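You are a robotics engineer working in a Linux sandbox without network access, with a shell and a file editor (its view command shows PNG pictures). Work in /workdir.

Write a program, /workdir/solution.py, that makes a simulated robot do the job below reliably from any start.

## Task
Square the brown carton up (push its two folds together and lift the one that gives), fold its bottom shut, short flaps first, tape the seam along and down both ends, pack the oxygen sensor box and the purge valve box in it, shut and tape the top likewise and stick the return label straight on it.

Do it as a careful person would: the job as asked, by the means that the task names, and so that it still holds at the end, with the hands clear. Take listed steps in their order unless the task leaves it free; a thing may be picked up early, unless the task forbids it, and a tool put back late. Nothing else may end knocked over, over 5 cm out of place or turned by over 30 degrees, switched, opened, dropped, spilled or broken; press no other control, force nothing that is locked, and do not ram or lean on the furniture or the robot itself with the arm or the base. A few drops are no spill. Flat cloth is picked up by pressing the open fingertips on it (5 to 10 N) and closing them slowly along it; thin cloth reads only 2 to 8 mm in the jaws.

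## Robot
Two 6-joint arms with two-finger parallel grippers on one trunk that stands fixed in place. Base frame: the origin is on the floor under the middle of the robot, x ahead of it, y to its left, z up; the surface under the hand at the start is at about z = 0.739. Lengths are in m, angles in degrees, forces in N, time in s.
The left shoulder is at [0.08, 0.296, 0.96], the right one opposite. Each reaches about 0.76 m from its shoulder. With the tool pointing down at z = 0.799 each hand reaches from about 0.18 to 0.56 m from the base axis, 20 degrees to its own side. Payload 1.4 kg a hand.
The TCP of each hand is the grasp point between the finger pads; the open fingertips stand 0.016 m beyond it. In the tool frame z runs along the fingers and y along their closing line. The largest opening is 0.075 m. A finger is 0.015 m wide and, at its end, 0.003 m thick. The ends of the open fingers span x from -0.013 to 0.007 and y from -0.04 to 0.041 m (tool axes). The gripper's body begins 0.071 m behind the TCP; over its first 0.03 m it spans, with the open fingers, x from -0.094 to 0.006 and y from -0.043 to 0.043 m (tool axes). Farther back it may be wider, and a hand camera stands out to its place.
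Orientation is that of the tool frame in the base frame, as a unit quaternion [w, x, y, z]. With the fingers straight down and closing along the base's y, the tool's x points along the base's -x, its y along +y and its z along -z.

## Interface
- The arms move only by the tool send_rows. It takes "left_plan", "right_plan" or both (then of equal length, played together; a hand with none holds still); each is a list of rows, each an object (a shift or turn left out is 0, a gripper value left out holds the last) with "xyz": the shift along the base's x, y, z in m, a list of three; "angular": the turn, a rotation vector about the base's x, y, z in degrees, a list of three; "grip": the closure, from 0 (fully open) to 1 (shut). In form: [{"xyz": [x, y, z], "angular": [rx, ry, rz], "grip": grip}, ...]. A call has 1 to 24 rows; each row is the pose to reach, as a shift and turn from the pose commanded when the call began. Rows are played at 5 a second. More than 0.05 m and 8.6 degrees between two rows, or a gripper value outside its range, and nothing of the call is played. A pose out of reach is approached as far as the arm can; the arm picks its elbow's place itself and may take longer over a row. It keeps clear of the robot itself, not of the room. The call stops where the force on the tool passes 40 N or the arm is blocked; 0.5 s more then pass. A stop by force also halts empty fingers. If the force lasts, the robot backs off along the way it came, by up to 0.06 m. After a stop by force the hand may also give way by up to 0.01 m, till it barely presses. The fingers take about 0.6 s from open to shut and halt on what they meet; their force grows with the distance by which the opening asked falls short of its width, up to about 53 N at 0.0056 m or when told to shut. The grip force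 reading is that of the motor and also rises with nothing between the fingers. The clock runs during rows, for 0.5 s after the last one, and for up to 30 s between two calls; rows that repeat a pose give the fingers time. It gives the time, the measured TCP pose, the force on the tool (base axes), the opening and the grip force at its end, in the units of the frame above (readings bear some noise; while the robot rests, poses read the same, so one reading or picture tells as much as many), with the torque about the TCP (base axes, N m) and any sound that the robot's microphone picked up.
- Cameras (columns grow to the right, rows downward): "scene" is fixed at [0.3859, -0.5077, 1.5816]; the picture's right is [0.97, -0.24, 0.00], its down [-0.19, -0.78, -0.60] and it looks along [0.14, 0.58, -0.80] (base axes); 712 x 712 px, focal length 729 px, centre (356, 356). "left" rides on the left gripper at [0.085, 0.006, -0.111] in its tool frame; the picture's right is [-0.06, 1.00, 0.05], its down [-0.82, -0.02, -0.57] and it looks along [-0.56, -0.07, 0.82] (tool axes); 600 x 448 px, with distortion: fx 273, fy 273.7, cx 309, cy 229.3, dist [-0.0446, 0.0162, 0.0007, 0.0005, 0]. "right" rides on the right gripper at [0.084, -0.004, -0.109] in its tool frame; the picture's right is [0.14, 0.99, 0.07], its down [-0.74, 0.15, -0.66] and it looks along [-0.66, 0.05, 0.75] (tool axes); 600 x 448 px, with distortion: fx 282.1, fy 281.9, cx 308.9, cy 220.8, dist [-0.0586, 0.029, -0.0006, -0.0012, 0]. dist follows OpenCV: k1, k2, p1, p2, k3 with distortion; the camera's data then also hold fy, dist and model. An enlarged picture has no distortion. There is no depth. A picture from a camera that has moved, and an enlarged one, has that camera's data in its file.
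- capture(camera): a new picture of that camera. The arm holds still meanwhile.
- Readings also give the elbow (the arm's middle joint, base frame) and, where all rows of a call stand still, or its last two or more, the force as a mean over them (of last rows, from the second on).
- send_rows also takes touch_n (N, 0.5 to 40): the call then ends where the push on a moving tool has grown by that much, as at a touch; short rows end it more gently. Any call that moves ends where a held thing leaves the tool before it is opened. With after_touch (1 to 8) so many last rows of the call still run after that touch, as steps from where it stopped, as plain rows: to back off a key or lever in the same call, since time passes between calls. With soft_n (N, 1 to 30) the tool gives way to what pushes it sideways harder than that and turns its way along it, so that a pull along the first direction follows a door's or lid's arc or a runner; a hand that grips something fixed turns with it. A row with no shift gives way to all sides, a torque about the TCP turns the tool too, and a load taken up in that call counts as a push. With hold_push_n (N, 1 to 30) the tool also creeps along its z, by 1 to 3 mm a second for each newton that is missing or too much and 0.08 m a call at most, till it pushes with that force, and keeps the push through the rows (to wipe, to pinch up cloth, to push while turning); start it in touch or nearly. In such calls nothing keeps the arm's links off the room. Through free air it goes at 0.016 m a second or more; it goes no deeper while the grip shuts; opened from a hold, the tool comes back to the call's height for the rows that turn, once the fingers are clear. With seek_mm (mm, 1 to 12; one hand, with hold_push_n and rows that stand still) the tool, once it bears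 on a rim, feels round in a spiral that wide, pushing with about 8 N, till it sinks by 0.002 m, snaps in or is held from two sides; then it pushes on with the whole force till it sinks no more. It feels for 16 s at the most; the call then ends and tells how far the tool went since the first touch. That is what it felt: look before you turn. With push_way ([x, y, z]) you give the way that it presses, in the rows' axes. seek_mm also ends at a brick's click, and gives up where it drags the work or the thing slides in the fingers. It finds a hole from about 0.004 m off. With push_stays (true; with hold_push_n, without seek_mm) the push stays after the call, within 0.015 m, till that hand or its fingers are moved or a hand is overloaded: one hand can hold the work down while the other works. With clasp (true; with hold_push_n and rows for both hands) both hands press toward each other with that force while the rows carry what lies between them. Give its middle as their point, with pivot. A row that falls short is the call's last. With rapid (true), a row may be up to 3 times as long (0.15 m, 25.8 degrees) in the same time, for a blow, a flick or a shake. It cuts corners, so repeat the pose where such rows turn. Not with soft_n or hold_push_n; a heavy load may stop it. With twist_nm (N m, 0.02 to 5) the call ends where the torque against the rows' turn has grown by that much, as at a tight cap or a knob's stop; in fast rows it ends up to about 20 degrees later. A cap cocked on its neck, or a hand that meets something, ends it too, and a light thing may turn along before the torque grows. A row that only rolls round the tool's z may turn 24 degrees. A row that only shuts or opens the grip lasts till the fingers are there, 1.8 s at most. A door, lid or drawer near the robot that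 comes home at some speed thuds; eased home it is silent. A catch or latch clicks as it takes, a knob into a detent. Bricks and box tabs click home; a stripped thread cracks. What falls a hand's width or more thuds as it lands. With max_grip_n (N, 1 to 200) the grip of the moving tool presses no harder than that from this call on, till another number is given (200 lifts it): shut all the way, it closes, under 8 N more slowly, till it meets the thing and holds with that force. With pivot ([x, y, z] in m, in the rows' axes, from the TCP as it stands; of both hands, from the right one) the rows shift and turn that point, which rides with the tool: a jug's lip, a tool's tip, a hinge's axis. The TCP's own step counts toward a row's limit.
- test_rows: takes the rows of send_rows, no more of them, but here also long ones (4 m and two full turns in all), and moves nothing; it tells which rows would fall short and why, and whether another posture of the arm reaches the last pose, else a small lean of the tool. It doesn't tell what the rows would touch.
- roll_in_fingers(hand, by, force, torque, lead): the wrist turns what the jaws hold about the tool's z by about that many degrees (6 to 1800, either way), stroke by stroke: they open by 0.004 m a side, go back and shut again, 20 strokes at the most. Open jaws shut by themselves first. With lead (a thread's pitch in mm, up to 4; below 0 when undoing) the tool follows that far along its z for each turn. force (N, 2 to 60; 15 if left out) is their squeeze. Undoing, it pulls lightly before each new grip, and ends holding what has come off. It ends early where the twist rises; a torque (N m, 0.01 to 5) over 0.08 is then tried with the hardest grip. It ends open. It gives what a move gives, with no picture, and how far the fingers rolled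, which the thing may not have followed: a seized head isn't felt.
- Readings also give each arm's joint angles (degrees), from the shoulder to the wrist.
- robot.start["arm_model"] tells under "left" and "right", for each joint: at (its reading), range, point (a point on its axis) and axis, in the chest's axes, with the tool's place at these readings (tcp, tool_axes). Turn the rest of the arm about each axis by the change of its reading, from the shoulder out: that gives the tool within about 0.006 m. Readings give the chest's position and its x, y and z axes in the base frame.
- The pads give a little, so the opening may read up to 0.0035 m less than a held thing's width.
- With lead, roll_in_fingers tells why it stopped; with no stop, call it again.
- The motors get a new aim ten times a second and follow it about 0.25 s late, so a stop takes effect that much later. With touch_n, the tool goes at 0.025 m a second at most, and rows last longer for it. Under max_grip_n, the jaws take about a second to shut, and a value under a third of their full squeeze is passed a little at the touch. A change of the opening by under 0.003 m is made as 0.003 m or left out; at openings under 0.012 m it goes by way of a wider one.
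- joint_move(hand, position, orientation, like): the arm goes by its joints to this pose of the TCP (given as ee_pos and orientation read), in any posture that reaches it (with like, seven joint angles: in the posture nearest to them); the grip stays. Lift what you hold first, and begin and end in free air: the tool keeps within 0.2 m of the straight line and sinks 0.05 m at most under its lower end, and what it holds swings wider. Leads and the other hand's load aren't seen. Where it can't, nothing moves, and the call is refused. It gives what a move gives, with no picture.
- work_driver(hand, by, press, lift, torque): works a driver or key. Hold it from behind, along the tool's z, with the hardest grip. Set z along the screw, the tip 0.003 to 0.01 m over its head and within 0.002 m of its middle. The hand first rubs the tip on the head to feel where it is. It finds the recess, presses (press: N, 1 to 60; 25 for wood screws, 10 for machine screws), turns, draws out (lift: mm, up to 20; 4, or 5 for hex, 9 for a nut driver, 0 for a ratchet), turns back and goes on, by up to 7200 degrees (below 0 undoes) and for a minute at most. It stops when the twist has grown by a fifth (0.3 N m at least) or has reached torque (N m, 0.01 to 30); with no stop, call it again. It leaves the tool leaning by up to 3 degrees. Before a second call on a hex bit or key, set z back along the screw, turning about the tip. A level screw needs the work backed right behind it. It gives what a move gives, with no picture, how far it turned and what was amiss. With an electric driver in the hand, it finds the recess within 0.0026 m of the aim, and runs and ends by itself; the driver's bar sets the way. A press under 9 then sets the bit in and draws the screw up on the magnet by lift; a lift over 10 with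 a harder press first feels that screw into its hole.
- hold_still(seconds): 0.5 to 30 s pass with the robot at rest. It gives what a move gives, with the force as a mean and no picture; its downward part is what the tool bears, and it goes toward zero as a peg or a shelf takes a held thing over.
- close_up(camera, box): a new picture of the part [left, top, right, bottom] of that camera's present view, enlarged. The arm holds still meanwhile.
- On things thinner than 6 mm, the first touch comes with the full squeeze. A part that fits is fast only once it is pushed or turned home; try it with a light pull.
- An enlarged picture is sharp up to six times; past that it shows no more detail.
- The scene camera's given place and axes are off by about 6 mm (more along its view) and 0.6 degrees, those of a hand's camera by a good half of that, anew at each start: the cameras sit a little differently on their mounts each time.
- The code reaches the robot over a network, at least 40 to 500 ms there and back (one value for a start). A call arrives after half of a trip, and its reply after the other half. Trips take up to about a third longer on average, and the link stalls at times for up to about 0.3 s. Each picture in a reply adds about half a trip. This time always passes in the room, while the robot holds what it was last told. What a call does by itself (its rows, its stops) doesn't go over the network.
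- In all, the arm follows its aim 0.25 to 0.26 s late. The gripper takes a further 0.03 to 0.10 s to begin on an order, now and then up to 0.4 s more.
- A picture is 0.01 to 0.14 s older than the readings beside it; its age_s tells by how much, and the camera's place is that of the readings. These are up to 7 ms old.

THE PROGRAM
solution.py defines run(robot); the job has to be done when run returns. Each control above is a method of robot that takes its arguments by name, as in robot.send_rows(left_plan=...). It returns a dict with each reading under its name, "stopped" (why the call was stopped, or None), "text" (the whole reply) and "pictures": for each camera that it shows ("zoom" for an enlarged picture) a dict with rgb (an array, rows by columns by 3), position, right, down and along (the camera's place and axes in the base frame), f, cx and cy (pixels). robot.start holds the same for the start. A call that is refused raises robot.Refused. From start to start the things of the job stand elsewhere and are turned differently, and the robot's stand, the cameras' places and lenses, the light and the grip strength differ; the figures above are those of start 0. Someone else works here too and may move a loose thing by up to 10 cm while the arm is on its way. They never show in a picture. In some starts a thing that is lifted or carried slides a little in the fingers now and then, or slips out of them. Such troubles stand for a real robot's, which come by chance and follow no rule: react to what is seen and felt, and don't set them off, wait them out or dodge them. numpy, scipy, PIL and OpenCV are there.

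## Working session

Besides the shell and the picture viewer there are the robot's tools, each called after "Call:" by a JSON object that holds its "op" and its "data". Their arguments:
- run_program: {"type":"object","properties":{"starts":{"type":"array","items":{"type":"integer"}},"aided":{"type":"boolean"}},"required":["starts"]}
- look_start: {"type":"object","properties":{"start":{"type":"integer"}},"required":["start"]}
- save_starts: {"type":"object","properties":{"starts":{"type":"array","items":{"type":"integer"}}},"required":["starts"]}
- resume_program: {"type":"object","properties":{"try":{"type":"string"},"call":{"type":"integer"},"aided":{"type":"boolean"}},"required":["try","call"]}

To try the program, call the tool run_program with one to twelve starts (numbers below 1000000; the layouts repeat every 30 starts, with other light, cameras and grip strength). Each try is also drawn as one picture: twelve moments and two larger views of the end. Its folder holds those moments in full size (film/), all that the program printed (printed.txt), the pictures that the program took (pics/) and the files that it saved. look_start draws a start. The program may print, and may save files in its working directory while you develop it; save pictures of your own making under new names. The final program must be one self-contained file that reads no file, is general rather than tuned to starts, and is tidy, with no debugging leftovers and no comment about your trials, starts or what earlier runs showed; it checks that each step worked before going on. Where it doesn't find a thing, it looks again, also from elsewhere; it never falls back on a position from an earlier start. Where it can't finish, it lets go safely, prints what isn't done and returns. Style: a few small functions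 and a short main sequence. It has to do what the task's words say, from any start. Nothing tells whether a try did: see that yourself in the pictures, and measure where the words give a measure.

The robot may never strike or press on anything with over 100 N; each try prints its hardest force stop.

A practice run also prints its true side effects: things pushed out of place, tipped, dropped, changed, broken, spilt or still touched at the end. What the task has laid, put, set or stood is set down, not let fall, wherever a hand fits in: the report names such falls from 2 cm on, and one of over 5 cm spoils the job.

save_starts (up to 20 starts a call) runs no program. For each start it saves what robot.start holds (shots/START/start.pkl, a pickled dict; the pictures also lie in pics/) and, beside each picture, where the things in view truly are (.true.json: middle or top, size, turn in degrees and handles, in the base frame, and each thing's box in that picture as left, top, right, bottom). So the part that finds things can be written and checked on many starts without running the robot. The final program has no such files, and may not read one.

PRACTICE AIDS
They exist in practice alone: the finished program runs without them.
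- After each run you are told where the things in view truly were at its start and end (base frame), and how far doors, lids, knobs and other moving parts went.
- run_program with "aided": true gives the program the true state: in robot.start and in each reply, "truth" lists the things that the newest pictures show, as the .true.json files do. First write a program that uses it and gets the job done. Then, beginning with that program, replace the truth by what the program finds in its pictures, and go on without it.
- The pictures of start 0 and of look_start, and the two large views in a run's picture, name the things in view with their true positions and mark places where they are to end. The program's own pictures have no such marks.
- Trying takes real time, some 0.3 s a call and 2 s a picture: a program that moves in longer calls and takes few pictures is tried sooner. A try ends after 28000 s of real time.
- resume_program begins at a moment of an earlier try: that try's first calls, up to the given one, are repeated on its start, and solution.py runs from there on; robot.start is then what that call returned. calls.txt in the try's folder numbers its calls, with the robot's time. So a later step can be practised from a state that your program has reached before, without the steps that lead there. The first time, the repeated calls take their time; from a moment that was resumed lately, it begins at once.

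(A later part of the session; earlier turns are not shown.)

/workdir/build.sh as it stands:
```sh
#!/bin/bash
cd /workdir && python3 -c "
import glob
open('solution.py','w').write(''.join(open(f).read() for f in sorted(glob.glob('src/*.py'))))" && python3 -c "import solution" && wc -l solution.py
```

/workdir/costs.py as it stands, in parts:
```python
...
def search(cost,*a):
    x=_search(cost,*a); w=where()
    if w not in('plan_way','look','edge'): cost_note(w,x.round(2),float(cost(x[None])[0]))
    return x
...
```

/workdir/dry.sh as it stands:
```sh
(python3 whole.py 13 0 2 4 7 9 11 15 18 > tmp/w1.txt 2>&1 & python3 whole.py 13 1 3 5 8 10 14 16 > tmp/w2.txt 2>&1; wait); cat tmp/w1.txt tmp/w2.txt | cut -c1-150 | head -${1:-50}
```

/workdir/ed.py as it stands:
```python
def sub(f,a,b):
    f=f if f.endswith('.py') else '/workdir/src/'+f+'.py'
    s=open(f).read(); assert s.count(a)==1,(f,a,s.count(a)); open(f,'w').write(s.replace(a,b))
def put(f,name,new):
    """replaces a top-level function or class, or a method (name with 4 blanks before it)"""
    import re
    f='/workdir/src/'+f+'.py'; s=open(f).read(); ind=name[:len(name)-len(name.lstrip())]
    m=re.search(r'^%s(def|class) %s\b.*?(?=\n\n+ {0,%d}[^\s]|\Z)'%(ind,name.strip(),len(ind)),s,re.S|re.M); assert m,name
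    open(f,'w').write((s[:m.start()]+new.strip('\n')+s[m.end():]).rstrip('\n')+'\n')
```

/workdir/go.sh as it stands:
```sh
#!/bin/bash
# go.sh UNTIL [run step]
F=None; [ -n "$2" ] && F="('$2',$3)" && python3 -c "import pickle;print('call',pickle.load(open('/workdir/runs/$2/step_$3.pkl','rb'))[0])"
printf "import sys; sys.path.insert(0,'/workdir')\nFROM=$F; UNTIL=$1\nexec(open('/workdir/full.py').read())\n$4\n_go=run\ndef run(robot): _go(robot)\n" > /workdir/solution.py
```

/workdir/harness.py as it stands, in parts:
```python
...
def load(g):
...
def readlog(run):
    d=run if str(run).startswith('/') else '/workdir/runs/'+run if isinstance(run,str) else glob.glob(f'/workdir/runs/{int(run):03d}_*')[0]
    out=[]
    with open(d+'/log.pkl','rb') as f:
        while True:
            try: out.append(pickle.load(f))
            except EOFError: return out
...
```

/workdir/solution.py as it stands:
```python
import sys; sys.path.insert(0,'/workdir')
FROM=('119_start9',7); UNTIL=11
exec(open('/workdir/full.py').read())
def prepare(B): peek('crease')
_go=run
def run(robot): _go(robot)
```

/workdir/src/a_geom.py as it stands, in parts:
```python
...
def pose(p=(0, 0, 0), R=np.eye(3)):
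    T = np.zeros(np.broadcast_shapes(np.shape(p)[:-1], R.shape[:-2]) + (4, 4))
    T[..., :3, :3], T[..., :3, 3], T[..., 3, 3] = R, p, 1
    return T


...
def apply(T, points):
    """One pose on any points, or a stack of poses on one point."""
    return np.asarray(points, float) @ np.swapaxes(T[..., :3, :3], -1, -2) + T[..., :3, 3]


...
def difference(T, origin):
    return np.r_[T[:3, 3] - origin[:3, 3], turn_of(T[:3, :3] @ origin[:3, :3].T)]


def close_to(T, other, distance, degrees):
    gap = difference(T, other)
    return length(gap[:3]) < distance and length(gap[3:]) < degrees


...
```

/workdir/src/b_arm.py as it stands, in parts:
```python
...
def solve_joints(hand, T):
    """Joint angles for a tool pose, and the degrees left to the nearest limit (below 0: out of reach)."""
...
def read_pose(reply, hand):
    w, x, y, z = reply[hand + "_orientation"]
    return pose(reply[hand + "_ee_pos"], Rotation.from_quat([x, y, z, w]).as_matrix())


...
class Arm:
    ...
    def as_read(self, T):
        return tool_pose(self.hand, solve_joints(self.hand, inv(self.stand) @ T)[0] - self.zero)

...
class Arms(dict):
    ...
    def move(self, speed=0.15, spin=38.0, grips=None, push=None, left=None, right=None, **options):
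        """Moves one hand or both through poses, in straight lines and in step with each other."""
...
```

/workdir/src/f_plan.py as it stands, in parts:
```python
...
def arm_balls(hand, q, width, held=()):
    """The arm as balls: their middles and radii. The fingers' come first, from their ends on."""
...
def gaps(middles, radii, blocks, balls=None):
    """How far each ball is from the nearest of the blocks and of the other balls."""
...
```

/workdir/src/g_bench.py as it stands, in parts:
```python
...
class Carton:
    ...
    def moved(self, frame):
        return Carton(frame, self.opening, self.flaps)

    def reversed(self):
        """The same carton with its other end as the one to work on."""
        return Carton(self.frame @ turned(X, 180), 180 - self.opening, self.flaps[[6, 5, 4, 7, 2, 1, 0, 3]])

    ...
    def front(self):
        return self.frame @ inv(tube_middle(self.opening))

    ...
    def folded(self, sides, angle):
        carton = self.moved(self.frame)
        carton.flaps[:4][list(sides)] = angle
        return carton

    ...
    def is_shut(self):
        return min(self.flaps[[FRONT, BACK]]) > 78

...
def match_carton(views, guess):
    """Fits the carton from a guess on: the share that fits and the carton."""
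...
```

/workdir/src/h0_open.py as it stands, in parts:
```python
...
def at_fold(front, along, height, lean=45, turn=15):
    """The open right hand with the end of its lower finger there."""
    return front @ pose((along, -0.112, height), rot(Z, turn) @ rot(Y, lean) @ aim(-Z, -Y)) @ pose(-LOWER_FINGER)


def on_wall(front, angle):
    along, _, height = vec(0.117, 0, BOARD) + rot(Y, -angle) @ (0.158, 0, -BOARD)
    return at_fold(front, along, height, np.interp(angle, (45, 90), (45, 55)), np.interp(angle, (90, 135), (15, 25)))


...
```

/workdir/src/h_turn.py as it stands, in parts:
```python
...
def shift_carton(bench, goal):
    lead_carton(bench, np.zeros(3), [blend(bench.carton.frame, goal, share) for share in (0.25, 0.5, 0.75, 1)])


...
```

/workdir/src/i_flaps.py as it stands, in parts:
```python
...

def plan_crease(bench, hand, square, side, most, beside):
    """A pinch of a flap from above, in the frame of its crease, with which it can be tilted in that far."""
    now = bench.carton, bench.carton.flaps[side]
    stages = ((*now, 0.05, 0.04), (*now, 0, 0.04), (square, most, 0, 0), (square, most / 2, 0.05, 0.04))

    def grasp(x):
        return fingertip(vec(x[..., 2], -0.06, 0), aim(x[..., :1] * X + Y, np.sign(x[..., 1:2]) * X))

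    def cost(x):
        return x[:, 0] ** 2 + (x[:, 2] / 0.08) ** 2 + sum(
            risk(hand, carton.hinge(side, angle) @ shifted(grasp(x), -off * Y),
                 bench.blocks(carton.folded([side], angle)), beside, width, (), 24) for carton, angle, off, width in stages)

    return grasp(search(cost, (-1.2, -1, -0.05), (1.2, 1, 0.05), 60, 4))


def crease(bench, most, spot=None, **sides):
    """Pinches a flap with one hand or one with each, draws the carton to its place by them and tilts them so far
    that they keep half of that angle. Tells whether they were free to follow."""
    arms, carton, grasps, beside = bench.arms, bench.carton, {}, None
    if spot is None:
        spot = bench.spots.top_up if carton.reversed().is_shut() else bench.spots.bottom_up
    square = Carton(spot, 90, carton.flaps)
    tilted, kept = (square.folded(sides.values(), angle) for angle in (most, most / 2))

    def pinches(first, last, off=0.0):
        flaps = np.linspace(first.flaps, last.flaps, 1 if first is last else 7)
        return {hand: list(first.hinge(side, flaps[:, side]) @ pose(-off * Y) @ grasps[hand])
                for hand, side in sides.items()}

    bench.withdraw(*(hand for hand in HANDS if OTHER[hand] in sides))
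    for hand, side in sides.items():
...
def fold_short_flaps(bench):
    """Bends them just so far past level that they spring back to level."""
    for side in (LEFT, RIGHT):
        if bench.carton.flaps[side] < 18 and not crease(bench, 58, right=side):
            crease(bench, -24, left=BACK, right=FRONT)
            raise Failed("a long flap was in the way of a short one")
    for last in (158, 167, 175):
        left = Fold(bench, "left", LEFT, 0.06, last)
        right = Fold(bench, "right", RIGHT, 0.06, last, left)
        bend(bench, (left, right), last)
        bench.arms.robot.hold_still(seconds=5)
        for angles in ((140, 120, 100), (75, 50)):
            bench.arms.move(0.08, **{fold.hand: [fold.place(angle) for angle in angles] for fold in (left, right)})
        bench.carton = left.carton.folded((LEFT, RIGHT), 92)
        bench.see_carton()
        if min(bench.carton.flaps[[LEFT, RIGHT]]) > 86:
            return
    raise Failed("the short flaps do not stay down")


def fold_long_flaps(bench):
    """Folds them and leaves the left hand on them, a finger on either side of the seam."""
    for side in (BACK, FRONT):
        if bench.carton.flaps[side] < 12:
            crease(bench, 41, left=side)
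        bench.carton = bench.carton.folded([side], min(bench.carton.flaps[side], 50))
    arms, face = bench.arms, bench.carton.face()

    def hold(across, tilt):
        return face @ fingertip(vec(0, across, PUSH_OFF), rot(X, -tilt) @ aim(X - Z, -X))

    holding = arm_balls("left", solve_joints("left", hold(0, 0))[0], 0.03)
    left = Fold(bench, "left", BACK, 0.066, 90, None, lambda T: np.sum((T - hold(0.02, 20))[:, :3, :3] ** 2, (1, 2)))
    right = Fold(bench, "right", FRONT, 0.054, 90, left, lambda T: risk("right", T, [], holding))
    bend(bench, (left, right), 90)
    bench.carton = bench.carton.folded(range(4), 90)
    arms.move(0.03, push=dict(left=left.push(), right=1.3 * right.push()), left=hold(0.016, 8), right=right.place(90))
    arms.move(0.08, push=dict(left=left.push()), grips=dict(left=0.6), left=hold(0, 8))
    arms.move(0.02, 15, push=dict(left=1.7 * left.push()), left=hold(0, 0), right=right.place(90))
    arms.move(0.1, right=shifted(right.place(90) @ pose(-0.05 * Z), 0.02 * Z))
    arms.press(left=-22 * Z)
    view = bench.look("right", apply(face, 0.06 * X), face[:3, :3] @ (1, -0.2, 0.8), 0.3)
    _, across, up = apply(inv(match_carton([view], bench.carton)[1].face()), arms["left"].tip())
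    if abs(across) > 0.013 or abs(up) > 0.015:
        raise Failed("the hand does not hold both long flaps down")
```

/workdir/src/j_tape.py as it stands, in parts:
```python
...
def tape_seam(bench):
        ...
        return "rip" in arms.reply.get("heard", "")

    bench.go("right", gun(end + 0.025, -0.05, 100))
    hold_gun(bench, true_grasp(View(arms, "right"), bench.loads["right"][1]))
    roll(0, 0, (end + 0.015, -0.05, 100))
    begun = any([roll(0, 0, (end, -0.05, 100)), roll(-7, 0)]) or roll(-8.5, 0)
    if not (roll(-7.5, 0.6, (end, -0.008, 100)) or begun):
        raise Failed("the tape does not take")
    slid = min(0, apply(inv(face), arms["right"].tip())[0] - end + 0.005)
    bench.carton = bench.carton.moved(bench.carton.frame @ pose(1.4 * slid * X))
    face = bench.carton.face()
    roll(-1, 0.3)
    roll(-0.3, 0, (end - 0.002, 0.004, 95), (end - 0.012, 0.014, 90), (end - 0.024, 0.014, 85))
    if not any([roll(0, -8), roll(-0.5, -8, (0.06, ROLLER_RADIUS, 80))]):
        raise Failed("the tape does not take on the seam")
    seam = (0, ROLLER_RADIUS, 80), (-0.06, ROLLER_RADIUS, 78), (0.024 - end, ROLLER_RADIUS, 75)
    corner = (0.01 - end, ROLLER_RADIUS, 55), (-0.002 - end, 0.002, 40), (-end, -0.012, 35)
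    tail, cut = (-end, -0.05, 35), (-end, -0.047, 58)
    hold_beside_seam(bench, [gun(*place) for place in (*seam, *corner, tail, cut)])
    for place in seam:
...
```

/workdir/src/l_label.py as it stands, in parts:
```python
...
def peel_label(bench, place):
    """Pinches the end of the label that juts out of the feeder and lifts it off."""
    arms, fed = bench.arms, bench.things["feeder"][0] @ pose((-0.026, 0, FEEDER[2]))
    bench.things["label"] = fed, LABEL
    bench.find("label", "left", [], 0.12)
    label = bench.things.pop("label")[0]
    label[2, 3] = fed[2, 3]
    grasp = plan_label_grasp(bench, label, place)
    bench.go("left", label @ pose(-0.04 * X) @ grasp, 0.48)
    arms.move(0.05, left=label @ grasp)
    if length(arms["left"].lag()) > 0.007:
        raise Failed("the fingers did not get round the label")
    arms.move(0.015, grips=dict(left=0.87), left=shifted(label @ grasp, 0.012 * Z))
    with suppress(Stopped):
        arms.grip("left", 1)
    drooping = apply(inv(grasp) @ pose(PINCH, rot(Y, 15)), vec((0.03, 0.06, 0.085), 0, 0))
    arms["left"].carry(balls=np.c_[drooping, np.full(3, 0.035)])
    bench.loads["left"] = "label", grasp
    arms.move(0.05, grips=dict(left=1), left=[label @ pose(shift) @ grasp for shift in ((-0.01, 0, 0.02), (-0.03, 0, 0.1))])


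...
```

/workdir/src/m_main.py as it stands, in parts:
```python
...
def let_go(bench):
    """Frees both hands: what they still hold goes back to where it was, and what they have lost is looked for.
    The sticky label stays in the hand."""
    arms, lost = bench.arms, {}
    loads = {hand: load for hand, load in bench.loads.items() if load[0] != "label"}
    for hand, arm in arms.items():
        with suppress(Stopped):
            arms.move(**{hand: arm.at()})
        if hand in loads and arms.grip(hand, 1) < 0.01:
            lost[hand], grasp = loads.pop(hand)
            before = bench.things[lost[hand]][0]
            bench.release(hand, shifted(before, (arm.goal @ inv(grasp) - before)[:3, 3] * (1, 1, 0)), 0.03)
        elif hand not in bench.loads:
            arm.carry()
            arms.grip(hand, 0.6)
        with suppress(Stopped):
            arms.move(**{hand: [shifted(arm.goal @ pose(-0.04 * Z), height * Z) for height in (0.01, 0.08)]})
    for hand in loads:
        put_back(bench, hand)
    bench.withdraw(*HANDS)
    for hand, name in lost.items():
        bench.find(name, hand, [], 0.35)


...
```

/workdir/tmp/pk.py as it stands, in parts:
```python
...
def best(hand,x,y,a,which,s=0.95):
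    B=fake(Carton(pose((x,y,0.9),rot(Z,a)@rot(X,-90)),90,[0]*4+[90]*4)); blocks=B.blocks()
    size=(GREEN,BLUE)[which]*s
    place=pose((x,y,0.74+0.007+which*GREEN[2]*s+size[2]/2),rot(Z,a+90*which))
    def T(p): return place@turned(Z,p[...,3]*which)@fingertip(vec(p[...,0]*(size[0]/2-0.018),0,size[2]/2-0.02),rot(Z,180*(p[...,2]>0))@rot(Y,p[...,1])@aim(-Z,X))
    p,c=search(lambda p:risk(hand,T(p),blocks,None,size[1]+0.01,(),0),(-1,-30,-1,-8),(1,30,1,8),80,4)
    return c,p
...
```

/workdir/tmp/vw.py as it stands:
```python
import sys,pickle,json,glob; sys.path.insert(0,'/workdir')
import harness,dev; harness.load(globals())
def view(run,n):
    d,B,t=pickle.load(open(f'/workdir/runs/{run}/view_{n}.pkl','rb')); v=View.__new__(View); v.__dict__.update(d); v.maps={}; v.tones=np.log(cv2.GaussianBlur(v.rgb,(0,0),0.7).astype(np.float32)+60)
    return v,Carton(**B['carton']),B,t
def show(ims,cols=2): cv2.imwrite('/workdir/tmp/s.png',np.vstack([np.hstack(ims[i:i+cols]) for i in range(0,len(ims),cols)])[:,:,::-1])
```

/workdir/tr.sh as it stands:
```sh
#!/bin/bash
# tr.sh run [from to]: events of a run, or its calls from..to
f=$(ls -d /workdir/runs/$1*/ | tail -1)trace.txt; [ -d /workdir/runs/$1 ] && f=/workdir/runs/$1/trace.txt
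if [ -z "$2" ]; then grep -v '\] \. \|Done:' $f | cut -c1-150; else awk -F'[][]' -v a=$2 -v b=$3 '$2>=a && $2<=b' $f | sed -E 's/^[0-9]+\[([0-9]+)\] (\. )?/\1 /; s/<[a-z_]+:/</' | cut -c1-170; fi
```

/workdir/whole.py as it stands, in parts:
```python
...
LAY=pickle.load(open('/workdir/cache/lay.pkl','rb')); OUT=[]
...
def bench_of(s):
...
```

```bash
cd /workdir && cat > tmp/t6.py <<'E'
import sys; sys.argv=['x']; __name__='t'
exec(open('/workdir/whole.py').read())
print=_pr
L=harness.readlog('119_start3')
for e in L:
    if e['n'] in (73,74) or 'out of reach' in e['reply']['text']:
        r=e['reply']; T=read_pose(r,'right'); told=e['arms']['right']['told']
        print(e['n'],r['text'][:330] if e['n']==74 else '')
        for P in (T,told):
            q=solve_joints('right',P)[0]; m,rr=arm_balls('right',q,0.05); g=gaps(m,rr,TRUNK); print('  ',P[:3,3].round(3),q.round(),g.argmin(),round(1000*g.min()),m[g.argmin()].round(3))
for s in sorted(LAY):
    OUT.clear(); B=bench_of(s); front=Carton(B.spots.flat).front(); o=[]
    for T in (at_fold(front,0.305,0.03),at_fold(front,0.303,0.002),on_wall(front,20),on_wall(front,45)):
        q=solve_joints('right',B.arms['right'].as_read(T))[0]; m,rr=arm_balls('right',q,0.05); g=gaps(m,rr,TRUNK); o.append((int(g.argmin()),round(1000*g.min())))
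    print(s,o,OUT)
E
python3 tmp/t6.py
```

```text
73 
   [ 0.163 -0.46   0.798] [-66.  39. 113.  66. -23. -62.] 3 28 [ 0.166 -0.44   0.819]
   [ 0.164 -0.462  0.796] [-67.  40. 112.  66. -24. -61.] 3 32 [ 0.168 -0.442  0.817]
74 t: 161.6
left_ee_pos: [0.2867, -0.2114, 0.753]
left_orientation: [0.298, 0.831, 0.462, -0.089]
left_wrist_force: [-1.7, 1.4, 18.7]
left_wrist_torque: [-0.03, -0.07, 0.03]
left_grip_width: 0.0
left_grasp_force: 43.4
left_joint angles: [67.9, 54.4, 0.0, 85.3, 4.5, 84.4, -52.1]
left_elbow: [0.148, 0.083, 1.1139]
right_ee_pos: [0.16
   [ 0.163 -0.461  0.794] [-66.  40. 113.  65. -23. -62.] 7 31 [ 0.166 -0.45   0.825]
   [ 0.165 -0.456  0.763] [-66.  45. 114.  59. -24. -62.] 19 38 [ 0.17  -0.466  0.824]
0 [(40, 55), (40, 54), (40, 33), (40, 54)] []
1 [(13, 59), (19, 63), (40, 53), (40, 34)] ['choose_spot  5.0']
2 [(40, 68), (40, 66), (40, 32), (40, 39)] []
3 [(3, 35), (13, 47), (7, 24), (2, 35)] ['choose_spot  2.3']
4 [(40, 54), (40, 53), (40, 33), (40, 54)] []
5 [(40, 55), (40, 53), (40, 39), (40, 54)] []
6 [(13, 64), (19, 66), (40, 36), (40, 32)] []
7 [(40, 68), (40, 67), (40, 41), (40, 52)] ['choose_spot  1.2']
8 [(3, 22), (7, 33), (13, 30), (12, 34)] ['choose_spot  3.1']
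9 [(40, 69), (40, 68), (40, 44), (40, 62)] ['choose_spot  1.6']
10 [(3, 49), (13, 53), (40, 47), (40, 43)] ['choose_spot  1.9']
11 [(49, 71), (49, 65), (40, 62), (40, 62)] ['choose_spot  3.1', 'choose_spot  1.1', 'choose_spot  9.0', 'choose_spot  1.7']
12 [(40, 53), (40, 51), (40, 31), (40, 57)] []
13 [(40, 74), (49, 70), (40, 63), (40, 80)] []
14 [(49, 77), (49, 70), (40, 43), (40, 31)] ['choose_spot  3.3']
15 [(40, 54), (40, 53), (40, 32), (40, 42)] []
16 [(40, 69), (40, 67), (40, 34), (40, 33)] []
18 [(40, 65), (40, 63), (40, 32), (40, 32)] []
```

```bash
cd /workdir && cat > tmp/t6.py <<'E'
import sys; sys.argv=['x']; __name__='t'
exec(open('/workdir/whole.py').read())
print=_pr
import re
for run in ('119_start3','119_start8','119_start10','118_start3','118_start8'):
  L=harness.readlog(run); best=[]
  for e in L:
    if 'right_ee_pos' not in e['reply']: continue
    r=e['reply']; T=read_pose(r,'right')
    q=solve_joints('right',T)[0]; m,rr=arm_balls('right',q,r['right_grip_width']); g=gaps(m,rr,TRUNK)[:44]
    best.append((round(1000*g.min()),e['n'],int(g.argmin()),m[g.argmin()].round(3),T[:3,3].round(3),q.round(),round(1000*g[24:].min()),24+int(g[24:].argmin()),m[24+g[24:].argmin()].round(3)))
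    if 'out of reach' in r['text']: print(run,best[-1],re.search('out of reach.*',r['text']).group(0)[:500]); print(e['args'])
  for b in sorted(best,key=lambda b:b[0])[:3]: print('   ',run,*b)
E
python3 tmp/t6.py | cut -c1-700
```

```text
119_start3 (31, 74, 7, array([ 0.166, -0.45 ,  0.825]), array([ 0.163, -0.461,  0.794]), array([-66.,  40., 113.,  65., -23., -62.]), 56, 26, array([ 0.17 , -0.493,  0.867])) out of reach, approached as far as the arm can: row 1 (row 1: the arm would meet the robot's body; short by 0.005 m and 0.0 degrees)
{'right_plan': [{'xyz': [-0.0011291108169662056, 0.004069631242230087, -0.008149863196997176], 'angular': [0.3616002860191362, 0.15928888324617188, 0.25076396330919337]}, {'xyz': [-0.0011134569651710113, 0.005478390152134915, -0.016265755802002513], 'angular': [0.30034664677451556, 0.13471189788172006, 0.5030330744382312]}, {'xyz': [-0.00043959835243342904, 0.005392133572699465, -0.024415018879594297], 'angular': [0.006792374227681014, 0.007668531912330059, 0.7569884533015172]}, {'xyz': [0.00024063358741185925, 0.005298226770751091, -0.03255973440163962], 'angular': [-0.28905126062309966, -0.12157751335715543, 1.0126910902623607]}]}
    119_start3 8 515 33 [0.155 0.109 0.96 ] [0.268 0.128 0.929] [ 83.  34. 125. -61.  54. -52.] 8 33 [0.155 0.109 0.96 ]
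    119_start3 22 468 40 [ 0.192 -0.219  0.934] [ 0.324 -0.157  0.907] [  5. -11. 150.  -3. -41.  23.] 22 40 [ 0.192 -0.219  0.934]
    119_start3 23 513 40 [0.194 0.007 0.93 ] [0.265 0.13  0.97 ] [ 83.  26. 124. -53.  54. -51.] 23 40 [0.194 0.007 0.93 ]
    119_start8 8 489 33 [0.163 0.104 0.959] [0.275 0.114 0.92 ] [ 82.  32. 124. -52.  57. -45.] 8 33 [0.163 0.104 0.959]
    119_start8 18 436 40 [ 0.178 -0.221  0.949] [ 0.312 -0.171  0.91 ] [  1. -15. 151.   3. -41.  27.] 18 40 [ 0.178 -0.221  0.949]
    119_start8 20 491 40 [ 0.192 -0.001  0.904] [0.284 0.105 0.95 ] [ 79.  22. 126. -42.  53. -28.] 20 40 [ 0.192 -0.001  0.904]
    119_start10 14 508 43 [0.101 0.008 0.979] [0.272 0.13  0.936] [ 82.  33. 125. -61.  52. -52.] 14 43 [0.101 0.008 0.979]
    119_start10 29 510 40 [0.201 0.011 0.911] [0.277 0.124 0.969] [ 80.  22. 127. -53.  49. -35.] 29 40 [0.201 0.011 0.911]
    119_start10 29 511 40 [0.201 0.011 0.911] [0.277 0.124 0.969] [ 80.  22. 127. -52.  48. -35.] 29 40 [0.201 0.011 0.911]
    118_start3 22 446 40 [ 0.191 -0.22   0.934] [ 0.323 -0.158  0.907] [  4. -11. 150.  -2. -41.  23.] 22 40 [ 0.191 -0.22   0.934]
    118_start3 25 95 40 [ 0.091 -0.433  0.965] [ 0.206 -0.404  0.877] [-60.  16. 125.  66. -35. -39.] 25 40 [ 0.091 -0.433  0.965]
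    118_start3 25 96 40 [ 0.091 -0.433  0.965] [ 0.206 -0.404  0.877] [-60.  16. 125.  66. -35. -39.] 25 40 [ 0.091 -0.433  0.965]
118_start8 (53, 68, 30, array([ 0.135, -0.493,  0.918]), array([ 0.241, -0.475,  0.941]), array([-81.,  26., 119.,  80., -51.,  57.]), 53, 30, array([ 0.135, -0.493,  0.918])) out of reach, approached as far as the arm can: row 2 (row 2: the arm would meet the robot's body; short by 0.01 m and 0.0 degrees)
{'left_plan': [{'xyz': [-0.00022377881570762037, 1.03565248903148e-05, -0.008514972147936506], 'angular': [-0.0034377680915120556, 0.0274695788466746, 0.06079280756917248]}, {'xyz': [-0.00044769435423991366, 2.091846480034576e-05, -0.017030011159859137], 'angular': [-0.006854274267715599, 0.0549511123046024, 0.12159872040967536]}, {'xyz': [-0.000671739804698368, 3.1665172739892e-05, -0.025545096299416703], 'angular': [-0.010252395785536215, 0.08244363156253465, 0.18241774379350678]}, {'xyz': [-0.0008959081543783998, 4.257526225739938e-05, -0.034060208068044884], 'angular': [-0.013634958265233347, 0.10994619509689027, 0.24324988015737517]}]}
118_start8 (53, 69, 30, array([ 0.135, -0.493,  0.918]), array([ 0.241, -0.475,  0.941]), array([-81.,  26., 119.,  80., -51.,  57.]), 53, 30, array([ 0.135, -0.493,  0.918])) out of reach, approached as far as the arm can: row 1 (row 1: the arm would meet the robot's body; short by 0.009 m and 1.0 degrees)
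{'left_plan': [{'xyz': [-0.0018869842605646614, 0.002657818757156788, -0.008251459718537357], 'angular': [0.9163012814598587, -0.21743887230613, -0.19559859811227065]}]}
118_start8 (134, 90, 1, array([ 0.273, -0.404,  0.98 ]), array([ 0.284, -0.419,  0.989]), array([-22.,   3.,  99.,  81.,  -5., -62.]), 173, 26, array([ 0.276, -0.396,  1.066])) out of reach, approached as far as the arm can: row 2 (row 2: the arm would meet the robot's body; short by 0.009 m and 0.0 degrees)
{'left_plan': [{'xyz': [-0.00022398968396208918, 1.026411680118966e-05, -0.008514994629033934], 'angular': [-0.0035282261085722456, 0.02748551655796993, 0.060866581235392986]}, {'xyz': [-0.00044811553255230674, 2.0733472603090553e-05, -0.01703005524844614], 'angular': [-0.007035226211680322, 0.05498291761280656, 0.12174624927104406]}, {'xyz': [-0.0006723707726634665, 3.1387410291072726e-05, -0.02554516116631189], 'angular': [-0.010523872322969979, 0.0824912418364158, 0.1826390093250494]}, {'xyz': [-0.0008967484280123783, 4.22045240630331e-05, -0.03406029292414825], 'angular': [-0.013996986112925642, 0.11000955466271482, 0.24354486378081722]}]}
118_start8 (134, 91, 1, array([ 0.273, -0.404,  0.98 ]), array([ 0.284, -0.419,  0.989]), array([-22.,   3.,  99.,  81.,  -5., -62.]), 173, 26, array([ 0.276, -0.396,  1.066])) out of reach, approached as far as the arm can: row 1 (row 1: the arm would meet the robot's body; short by 0.009 m and 1.0 degrees)
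{'left_plan': [{'xyz': [-0.0018878821279326718, 0.0026606140481317264, -0.008274267973445548], 'angular': [0.9209383981989794, -0.2163468521364171, -0.19945293983313442]}]}
118_start8 (104, 112, 1, array([ 0.245, -0.396,  0.967]), array([ 0.258, -0.404,  0.981]), array([-17., -19., 120.,  68.,  -1., -77.]), 131, 26, array([ 0.227, -0.376,  1.05 ])) out of reach, approached as far as the arm can: row 2 (row 2: the arm would meet the robot's body; short by 0.009 m and 0.0 degrees)
{'left_plan': [{'xyz': [-0.00022398080653657226, 1.01732991137915e-05, -0.008514974996950309], 'angular': [-0.0035570167543492667, 0.0274612351534036, 0.06082634812598277]}, {'xyz': [-0.0004480977659994667, 2.055184198337945e-05, -0.01703001651601821], 'angular': [-0.007092791628084125, 0.05493437098404015, 0.12166578309134041]}, {'xyz': [-0.0006723440996501129, 3.111497240798622e-05, -0.02554510384217401], 'angular': [-0.010610201108574972, 0.08241844389711428, 0.18251831015056344]}, {'xyz': [-0.0008967128272446556, 4.18412915822175e-05, -0.03406021749659127], 'angular': [-0.01411207043560782, 0.10991251736779592, 0.24338393172092287]}]}
118_start8 (104, 113, 1, array([ 0.245, -0.396,  0.967]), array([ 0.258, -0.404,  0.981]), array([-17., -19., 120.,  68.,  -1., -77.]), 131, 26, array([ 0.227, -0.376,  1.05 ])) out of reach, approached as far as the arm can: row 1 (row 1: the arm would meet the robot's body; short by 0.009 m and 1.0 degrees)
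{'left_plan': [{'xyz': [-0.001879503090582546, 0.002657253797718029, -0.00824831257379377], 'angular': [0.9174392315418274, -0.21820775122515398, -0.19699533746815942]}]}
118_start8 (134, 133, 1, array([ 0.274, -0.404,  0.98 ]), array([ 0.285, -0.419,  0.989]), array([-22.,   3.,  99.,  81.,  -5., -62.]), 173, 26, array([ 0.276, -0.396,  1.066])) out of reach, approached as far as the arm can: row 2 (row 2: the arm would meet the robot's body; short by 0.008 m and 0.0 degrees)
{'left_plan': [{'xyz': [-0.00022389235407155317, 1.0371969738215414e-05, -0.00851500622906376], 'angular': [-0.003483442650686613, 0.02749246751295942, 0.060861096878139814]}, {'xyz': [-0.00044792149862754593, 2.0949123074792686e-05, -0.017030078081284872], 'angular': [-0.006945691791590669, 0.05499689064836291, 0.12173535243015016]}, {'xyz': [-0.0006720806169931426, 3.171081553982047e-05, -0.025545194879140087], 'angular': [-0.010389613698780071, 0.08251230327172397, 0.1826227718978465]}, {'xyz': [-0.0008963626862408536, 4.263564969669842e-05, -0.034060337176578526], 'angular': [-0.013818025083042891, 0.11003776587478437, 0.24352335769284963]}]}
118_start8 (134, 134, 1, array([ 0.274, -0.404,  0.98 ]), array([ 0.285, -0.419,  0.989]), array([-22.,   3.,  99.,  81.,  -5., -62.]), 173, 26, array([ 0.276, -0.396,  1.066])) out of reach, approached as far as the arm can: row 1 (row 1: the arm would meet the robot's body; short by 0.009 m and 1.0 degrees)
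{'left_plan': [{'xyz': [-0.0018916381974950491, 0.002661602061595547, -0.008259088307804419], 'angular': [0.9181157583343819, -0.2158865602900395, -0.19671780509232287]}]}
118_start8 (133, 154, 1, array([ 0.272, -0.404,  0.98 ]), array([ 0.284, -0.418,  0.99 ]), array([-22.,   3.,  99.,  81.,  -5., -62.]), 173, 26, array([ 0.275, -0.396,  1.066])) out of reach, approached as far as the arm can: row 2 (row 2: the arm would meet the robot's body; short by 0.009 m and 0.0 degrees)
{'left_plan': [{'xyz': [-0.00022397873159338277, 1.0330197597913093e-05, -0.00851500894830659], 'angular': [-0.003509670643852053, 0.027499251877036845, 0.06088795242602599]}, {'xyz': [-0.0004480938084377717, 2.0865595191460473e-05, -0.017030083452872047], 'angular': [-0.0069981370980476635, 0.055010401260681664, 0.12178901651474132]}, {'xyz': [-0.0006723384472279437, 3.1585538727590956e-05, -0.025545202840507764], 'angular': [-0.010468266988799404, 0.08253248667592485, 0.18270319747350383]}, {'xyz': [-0.0008967056595563794, 4.2468620568919535e-05, -0.03406034766924382], 'angular': [-0.013922878370314166, 0.11006457318693842, 0.2436304976772603]}]}
118_start8 (133, 155, 1, array([ 0.272, -0.404,  0.98 ]), array([ 0.284, -0.418,  0.99 ]), array([-22.,   3.,  99.,  81.,  -5., -62.]), 173, 26, array([ 0.275, -0.396,  1.066])) out of reach, approached as far as the arm can: row 1 (row 1: the arm would meet the robot's body; short by 0.009 m and 1.0 degrees)
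{'left_plan': [{'xyz': [-0.0018748963731254065, 0.00263099998133981, -0.008274842513466774], 'angular': [0.9194514930504379, -0.21797921428311795, -0.19847910188942042]}]}
    118_start8 43 60 40 [ 0.215 -0.406  0.901] [ 0.279 -0.447  0.774] [-32.  30. 119.  37.   2.  -2.] 43 40 [ 0.215 -0.406  0.901]
    118_start8 44 57 40 [ 0.216 -0.402  0.901] [ 0.279 -0.442  0.774] [-32.  30. 119.  37.   1.  -1.] 44 40 [ 0.216 -0.402  0.901]
    118_start8 45 58 40 [ 0.217 -0.411  0.902] [ 0.279 -0.45   0.774] [-33.  31. 117.  38.   1.  -2.] 45 40 [ 0.217 -0.411  0.902]
```

```bash
cd /workdir && cat > tmp/t6.py <<'E'
import sys; sys.argv=['x']; __name__='t'
exec(open('/workdir/whole.py').read())
print=_pr
for run in ('119_start3','119_start8','119_start10','118_start3'):
  L=harness.readlog(run); ns=[int(l.split('[')[1].split(']')[0]) for l in open(f'/workdir/runs/{run}/trace.txt') if 'raise_walls:77' in l or (run[2]=='8' and '. raise_walls' in l)][:3]
  for e in L:
    if e['n']+1 in ns:
      T=e['arms']['right']['told']; q=solve_joints('right',T)[0]; m,rr=arm_balls('right',q,0.05)
      print(run,e['n'],q.round(),'tcp',T[:3,3].round(3),'cam',m[40].round(3),'wrist',m[35].round(3),'up finger',m[19].round(3))
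E
python3 tmp/t6.py | cut -c1-300
```

```text
119_start3 73 [-67.  40. 112.  66. -24. -61.] tcp [ 0.164 -0.462  0.796] cam [ 0.062 -0.523  0.883] wrist [ 0.183 -0.589  0.919] up finger [ 0.169 -0.472  0.857]
119_start3 116 [-68.  42. 109.  68. -22. -63.] tcp [ 0.158 -0.475  0.796] cam [ 0.056 -0.537  0.884] wrist [ 0.177 -0.602  0.919] up finger [ 0.163 -0.485  0.857]
119_start8 76 [-68.  39. 112.  69. -26. -54.] tcp [ 0.167 -0.455  0.813] cam [ 0.063 -0.508  0.904] wrist [ 0.176 -0.591  0.927] up finger [ 0.175 -0.47   0.873]
119_start10 88 [-60.  45.  98.  74. -28. -61.] tcp [ 0.216 -0.488  0.809] cam [ 0.113 -0.556  0.891] wrist [ 0.236 -0.615  0.931] up finger [ 0.219 -0.499  0.87 ]
118_start3 86 [-73.  38. 116.  60. -29. -52.] tcp [ 0.166 -0.463  0.795] cam [ 0.051 -0.493  0.883] wrist [ 0.149 -0.591  0.917] up finger [ 0.168 -0.475  0.856]
118_start3 87 [-72.  43. 117.  54. -29. -52.] tcp [ 0.167 -0.463  0.763] cam [ 0.052 -0.494  0.851] wrist [ 0.152 -0.589  0.888] up finger [ 0.17  -0.473  0.824]
118_start3 88 [-68.  40. 121.  53. -33. -49.] tcp [ 0.182 -0.437  0.774] cam [ 0.066 -0.469  0.859] wrist [ 0.163 -0.568  0.892] up finger [ 0.184 -0.45   0.835]
```

```bash
cd /workdir && python3 - <<'E'
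from ed import *
sub('j_tape','''    slid = min(0, apply(inv(face), arms["right"].tip())[0] - end + 0.005)
    bench.carton = bench.carton.moved(bench.carton.frame @ pose(1.4 * slid * X))
    face = bench.carton.face()
''','''    slid = end - apply(inv(face), arms["right"].tip())[0]
    if slid > 0.007:
        bench.carton = bench.carton.moved(bench.carton.frame @ pose(-1.2 * slid * X))
        face = bench.carton.face()
''')
sub('i_flaps','''def plan_crease(''','''def folding_spot(bench):
    return bench.spots.top_up if bench.carton.reversed().is_shut() else bench.spots.bottom_up


def centre_carton(bench):
    if not close_to(bench.carton.frame, folding_spot(bench), 0.022, 6):
        shift_carton(bench, folding_spot(bench))


def plan_crease(''')
sub('i_flaps','''    if spot is None:
        spot = bench.spots.top_up if carton.reversed().is_shut() else bench.spots.bottom_up
    square = Carton(spot, 90, carton.flaps)
''','''    square = Carton(folding_spot(bench) if spot is None else spot, 90, carton.flaps)
''')
sub('i_flaps','''    for last in (158, 167, 175):
''','''    for last in (158, 167, 175):
        centre_carton(bench)
''')
sub('i_flaps','''            crease(bench, 41, left=side)
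        bench.carton = bench.carton.folded([side], min(bench.carton.flaps[side], 50))
''','''            crease(bench, 41, left=side)
    centre_carton(bench)
    bench.carton = bench.carton.folded((BACK, FRONT), np.minimum(bench.carton.flaps[[BACK, FRONT]], 50))
''')
sub('m_main','''    for hand, arm in arms.items():
        with suppress(Stopped):
            arms.move(**{hand: arm.at()})
        if hand''','''    with suppress(Stopped):
        arms.move(**{hand: arm.at() for hand, arm in arms.items()})
    for hand, arm in arms.items():
        if hand''')
E
cat > mkstep.py <<'E'
# mkstep.py run call step [view]: a pseudo run RUNx whose step begins at that call
import sys,os,pickle,harness
run,n,k=sys.argv[1],int(sys.argv[2]),sys.argv[3]; d=f'/workdir/runs/{run}x'; os.makedirs(d,exist_ok=True)
if not os.path.exists(d+'/log.pkl'): os.symlink(f'/workdir/runs/{run}/log.pkl',d+'/log.pkl')
B=pickle.load(open(f'/workdir/runs/{run}/view_{sys.argv[4] if len(sys.argv)>4 else n}.pkl','rb'))[1]
pickle.dump((n,B,[e for e in harness.readlog(run) if e['n']==n][0]['arms']),open(f'{d}/step_{k}.pkl','wb'))
E
python3 mkstep.py 119_start2 284 5 && ./go.sh 6 119_start2x 5
```

```text
call 284
```

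Call:
{"op": "resume_program", "data": {"try": "119_start2", "call": 284, "aided": true}}

```text
start 2: the program ran to its end; ended at 1034 s after 155 calls; force stops 0; side effects: none; picture: runs/123_start2/film.png
truly, at the start (base frame, m): oxygen sensor box middle [0.313, 0.187, 0.749], turned -132.0 degrees; brown carton inside top [0.392, -0.187, 0.819], turned -49.0 degrees; purge valve box middle [0.474, 0.08, 0.752], turned 61.0 degrees; return label middle [0.586, 0.07, 0.806], turned -68.0 degrees; brown carton left bottom flap middle [0.335, -0.19, 0.739], turned to 0.0 degrees (shut 90.0, open 0.0); brown carton front bottom flap middle [0.355, -0.219, 0.732], turned to 0.0 degrees (shut 90.0, open 0.0); brown carton left wall middle [0.403, -0.131, 0.739], turned to 2.0 degrees (shut 90.0, open 0.0); brown carton left top flap middle [0.471, -0.072, 0.739], turned to 0.0 degrees (shut 90.0, open 0.0); brown carton front top flap middle [0.497, -0.096, 0.732], turned to 0.0 degrees (shut 90.0, open 0.0); brown carton back bottom flap middle [0.466, -0.348, 0.742], turned to 0.0 degrees (shut 90.0, open 0.0); brown carton back wall middle [0.537, -0.286, 0.742], turned to 178.0 degrees (shut 90.0, open 0.0); brown carton right bottom flap middle [0.491, -0.372, 0.735], turned to -0.0 degrees (shut 90.0, open 0.0); brown carton back top flap middle [0.608, -0.225, 0.742], turned to 0.0 degrees (shut 90.0, open 0.0)
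truly, at the end (base frame, m): brown carton middle [0.351, -0.156, 0.867], turned -51.0 degrees; oxygen sensor box middle [0.313, 0.187, 0.749], turned -132.0 degrees; brown carton inside top [0.418, -0.102, 0.911], turned -51.0 degrees; purge valve box middle [0.457, 0.206, 0.752], turned -109.0 degrees; return label middle [0.586, 0.07, 0.806], turned -68.0 degrees; brown carton front bottom flap middle [0.384, -0.129, 0.917], turned to 90.4 degrees (shut 90.0, open 0.0); brown carton right bottom flap middle [0.47, -0.164, 0.911], turned to 93.0 degrees (shut 90.0, open 0.0); brown carton right wall middle [0.496, -0.198, 0.867], turned to 88.7 degrees (shut 90.0, open 0.0); brown carton front top flap middle [0.351, -0.156, 0.773], turned to 0.3 degrees (shut 90.0, open 0.0); brown carton back bottom flap middle [0.455, -0.077, 0.917], turned to 90.4 degrees (shut 90.0, open 0.0); brown carton left bottom flap middle [0.369, -0.042, 0.91], turned to 95.4 degrees (shut 90.0, open 0.0); brown carton right top flap middle [0.496, -0.198, 0.777], turned to -0.0 degrees (shut 90.0, open 0.0); red tape gun middle [0.453, -0.646, 0.759], turned 22.0 degrees; brown carton left wall middle [0.343, -0.008, 0.867], turned to 88.7 degrees (shut 90.0, open 0.0); brown carton back wall middle [0.488, -0.05, 0.867], turned to 91.3 degrees (shut 90.0, open 0.0)
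truly, parts that move: brown carton left bottom flap turns from 90 (shut) to 0 (open) degrees: 0 at the start, -0.2 to 160.2 on the way, 95.4 at the end; brown carton front bottom flap turns from 90 (shut) to 0 (open) degrees: 0 at the start, -1.2 to 90.5 on the way, 90.4 at the end; brown carton left wall turns from 90 (shut) to 0 (open) degrees: 2 at the start, 2 to 135 on the way, 88.7 at the end; brown carton left top flap turns from 90 (shut) to 0 (open) degrees: 0 at the start, 0 to 0 on the way, 0 at the end; brown carton front top flap turns from 90 (shut) to 0 (open) degrees: 0 at the start, -2.4 to 3 on the way, 0.3 at the end; brown carton back bottom flap turns from 90 (shut) to 0 (open) degrees: 0 at the start, -3.7 to 90.4 on the way, 90.4 at the end; brown carton back wall turns from 90 (shut) to 0 (open) degrees: 178 at the start, 45 to 178 on the way, 91.3 at the end; brown carton right bottom flap turns from 90 (shut) to 0 (open) degrees: -0 at the start, -0.1 to 155.5 on the way, 93 at the end
5[320] Trouble: the tape does not take
calls 439 467 s real
```

```bash
cd /workdir && ./tr.sh 123; ./tr.sh 123 285 320 | cut -c1-140 | awk 'NR<=10 || NR>=27'
```

```text
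5[284] STEP shutting and taping the bottom
5[309] found gun 0.80 gun off -2 4 3, -0 tilt 0
5[320] ! Trouble: the tape does not take
5[348] seen 0.61 off -1 3 0, 0 0 0 op 88 fl 54 93 53 95 / 88 fl 52 96 52 90
5[362] seen 0.84 off -1 3 0, 0 0 0 op 88 fl 54 93 53 95 / 88 fl 52 96 52 90
5[386] found gun 0.89 gun off -2 5 4, 0 tilt 0
5[400] cost hold_beside_seam [ -0.09   0.07  16.1  -60.63 -42.42] 1.55
5[430] seen 0.79 off -1 1 0, 0 0 0 op 89 fl 90 93 90 95 / 88 fl 88 90 96 90
285 go:142<110 off -52 76 0, 0 0 -6 op 88 fl 54 93 53 96 | -1 0 0 F -4 2 0 ; -1 -1 0 F 1 -1 0 
286 go:142<110 off -52 76 0, 0 0 -6 op 88 fl 54 93 53 96 | 0 0 0 F -3 2 -1 ; 0 -1 0 F 0 0 2 
287 bend:111<158 off -52 76 0, 0 0 -6 op 88 fl 54 93 53 96 | 1 -1 0 F 3 -3 2 ; 0 0 0 F 0 -1 2 
288 bend:116<158 off -52 75 0, 0 0 -6 op 88 fl 60 93 61 96 | -6 0 -9 F 6 -2 1 ; 0 -2 -4 F -2 0 2 
289 bend:116<158 off -52 75 0, 0 0 -6 op 88 fl 60 93 61 96 | -6 0 -9 F 4 -2 2 ; 0 -1 -5 F -1 0 2 
290 bend:116<158 off -52 75 0, 0 0 -6 op 88 fl 60 93 61 96 | -6 0 -9 F 2 -2 1 ; 0 -1 -5 F -2 -1 1 
291 bend:116<158 off -52 75 0, 0 0 -6 op 88 fl 60 93 61 96 | -6 0 -9 F 1 1 -2 ; 0 -2 -5 F 0 -2 2 
292 bend:116<158 off -53 75 0, 0 0 -6 op 88 fl 72 93 68 96 | -4 2 -8 F 0 3 0 ; -1 -2 -7 F -1 0 4 
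293 bend:116<158 off -53 75 0, 0 0 -6 op 88 fl 72 93 68 96 | -4 2 -7 F 0 1 2 ; -1 -2 -7 F -1 0 4 
294 bend:116<158 off -53 75 0, 0 0 -6 op 88 fl 72 93 68 96 | -4 2 -7 F 0 1 1 ; -1 -2 -7 F 0 -1 2 
312 take_gun:59<178 off -51 76 0, 0 0 -6 op 88 fl 90 93 90 96 | -1 3 -7 F 0 0 22 ; 1 -3 5 F -1 0 -6 gun off -1 4 3, -0 tilt 1 
313 go:142<125 off -51 76 0, 0 0 -6 op 88 fl 90 93 90 96 | -1 3 -7 F 1 -1 22 ; 6 -30 27 F 2 -1 -5 gun off 3 -5 1, -29 tilt 66 
314 go:142<125 off -51 76 0, 0 0 -6 op 88 fl 90 93 90 96 | -1 3 -7 F 2 0 22 ; 3 0 3 F 1 -1 -5 gun off 0 -4 -2, -80 tilt 90 
316 roll:120<127 off -51 76 0, 0 0 -6 op 88 fl 90 93 90 96 | -1 3 -7 F 1 0 22 ; -2 1 0 F 1 -1 -7 gun off 1 -6 -8, -80 tilt 88 
317 roll:120<128 off -51 76 0, 0 0 -6 op 88 fl 90 93 90 96 | -1 3 -7 F 0 0 21 ; 2 0 4 F 5 -2 -3 gun off 1 -6 -7, -80 tilt 88 
318 roll:120<128 off -51 76 0, 0 0 -6 op 88 fl 90 93 90 96 | -1 3 -7 F 0 0 22 ; -63 51 5 F 3 0 -4 gun off 3 -8 -8, -66 tilt 85 
319 roll:120<128 off -51 76 0, 0 0 -6 op 88 fl 90 93 90 96 | -1 3 -7 F 0 0 23 ; -65 52 5 F 4 -3 -4 gun off 3 -8 -8, -66 tilt 85 
320 roll:120<129 off -51 76 0, 0 0 -6 op 88 fl 90 93 90 96 | -1 3 -7 F 0 0 22 ; -65 50 4 F -2 -1 -7 gun off 3 -8 -8, -67 tilt 85 
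320 ! Trouble: the tape does not take
```

```bash
cd /workdir && cat > tmp/t7.py <<'E'
exec(open('/workdir/tmp/vw.py').read())
import re,os
for run in ('123_start2','119_start2','119_start3','119_start7','119_start8','119_start10','122_start9'):
    L=open(f'/workdir/runs/{run}/trace.txt').read().split('\n'); ns=[]
    for a,b in zip(L,L[1:]):
        if '. fold_long_flaps' in a and '. fold_long_flaps' not in b: ns.append(int(re.search(r'\[(\d+)\]',a).group(1)))
    for n in ns:
        m=[k for k in range(n,n+5) if os.path.exists(f'/workdir/runs/{run}/view_{k}.pkl')]
        if not m: continue
        v,C,B,t=view(run,m[0]); s,c=match_carton([v],C); print(run,m[0],'%.2f'%s,(1000*(inv(C.face())@c.face())[:3,3]).round(),difference(c.frame,C.frame)[5].round(1))
E
python3 tmp/t7.py
```

```text
123_start2 306 0.37 [-13.  -5.   0.] -4.0
123_start2 383 0.85 [-2.  0.  0.] 0.4
119_start2 236 0.76 [ 0. -1.  0.] 0.5
119_start2 304 0.90 [-2. -2.  0.] -0.7
119_start2 403 0.93 [ 0. -4.  0.] -0.3
119_start2 658 0.81 [-1. -1.  0.] 0.6
119_start3 254 0.85 [-3.  4.  0.] 0.4
119_start3 486 0.91 [-4.  0.  0.] 0.1
119_start7 235 0.82 [ 1. -0.  0.] -0.5
119_start7 477 0.90 [-0. -1.  0.] 0.7
119_start8 219 0.93 [-0. -1.  0.] 0.5
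119_start8 460 0.89 [-3. -3.  0.] 0.8
119_start10 235 0.89 [-2.  2.  0.] 0.8
119_start10 479 0.87 [-2.  2.  0.] 0.3
122_start9 532 0.84 [-5.  2.  0.] 0.2
```

```bash
cd /workdir && python3 - <<'E'
from ed import *
sub('i_flaps','''    _, across, up = apply(inv(match_carton([view], bench.carton)[1].face()), arms["left"].tip())
    if abs(across)''','''    share, seen = match_carton([view], bench.carton)
    _, across, up = apply(inv(seen.face()), arms["left"].tip())
    if share < 0.5 or abs(across)''')
E
./dry.sh; ./build.sh
```

```text
0 #0 #1 #2 #3 #4 #5 #6 #7 #8 #9 #10 #11 #12 27s 471 calls
2 #0 #1; way<reach_for right 18/19 spare 1 1.4 #2 #3 #4 #5 #6 #7 #8 #9 #10 #11 #12 28s 472 calls
4 #0 #1 #2 #3 #4 #5 #6 #7 #8 #9 #10 #11 #12 28s 473 calls
7 choose_spot 1.2 #0 #1 #2 #3 #4 #5 #6 #7 #8 #9 #10 #11 #12 29s 476 calls
9 choose_spot 1.6 #0 #1 #2 #3 #4 #5 #6 #7 #8 #9 #10 #11 #12 27s 487 calls
11 choose_spot 3.1; choose_spot 1.1; choose_spot 9.0; choose_spot 1.7 #0; free_place 7.1 #1 #2 #3 #4; plan_crease [ 0.47 -0.46 -0.04] 1.5 #5 #6 #7; pl
15 #0 #1 #2 #3 #4 #5 #6 #7 #8 #9 #10 #11 #12 28s 471 calls
18 #0 #1 #2 #3 #4 #5 #6 #7 #8 #9 #10 #11 #12 26s 462 calls
1 choose_spot 5.0 #0 #1 #2 #3 #4 #5 #6 #7 #8 #9 #10 #11 #12 31s 484 calls
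3 choose_spot 2.3 #0 #1 #2 #3 #4 #5 #6 #7 #8 #9 #10 #11 #12 27s 470 calls
5 #0 #1 #2 #3 #4 #5 #6 #7 #8 #9 #10 #11 #12 27s 472 calls
8 choose_spot 3.1 #0 #1; way<reach_for right 18/19 spare 1 1.4; way<put_gun right 0/8 spare 2 1.2 #2 #3 #4 #5 #6 #7 #8 #9 #10 #11 #12 31s 476 calls
10 choose_spot 1.9 #0 #1 #2 #3 #4 #5 #6 #7 #8 #9 #10 #11 #12 27s 477 calls
14 choose_spot 3.3 #0 #1; way<reach_for right 18/19 spare 1 1.4; way<put_gun right 0/9 spare 2 1.3 #2 #3 #4 #5 #6 #7 #8 #9 #10 #11 #12 29s 479 calls
16 #0 #1 #2 #3 #4; plan_crease [-0.32 0.94 0.02] 1.7 #5 #6 #7 #8 #9 #10 #11 #12 26s 472 calls
2044 solution.py
```

```bash
cd /workdir && ./build.sh && head -30 solution.py
```

```text
2044 solution.py
from contextlib import suppress

import numpy as np
import cv2
from scipy.optimize import least_squares
from scipy.spatial.transform import Rotation

HANDS = ("left", "right")
X, Y, Z = np.eye(3)


class Failed(Exception):
    """A step of the job could not be done."""


class Stopped(Failed):
    """The robot ended a move early."""


class Slipped(Failed):
    """A thing has left the hand."""


# ------------------------------------- geometry (for single items and for stacks)

def vec(*values):
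    return np.stack(np.broadcast_arrays(*values), axis=-1).astype(float)


def length(v):
```

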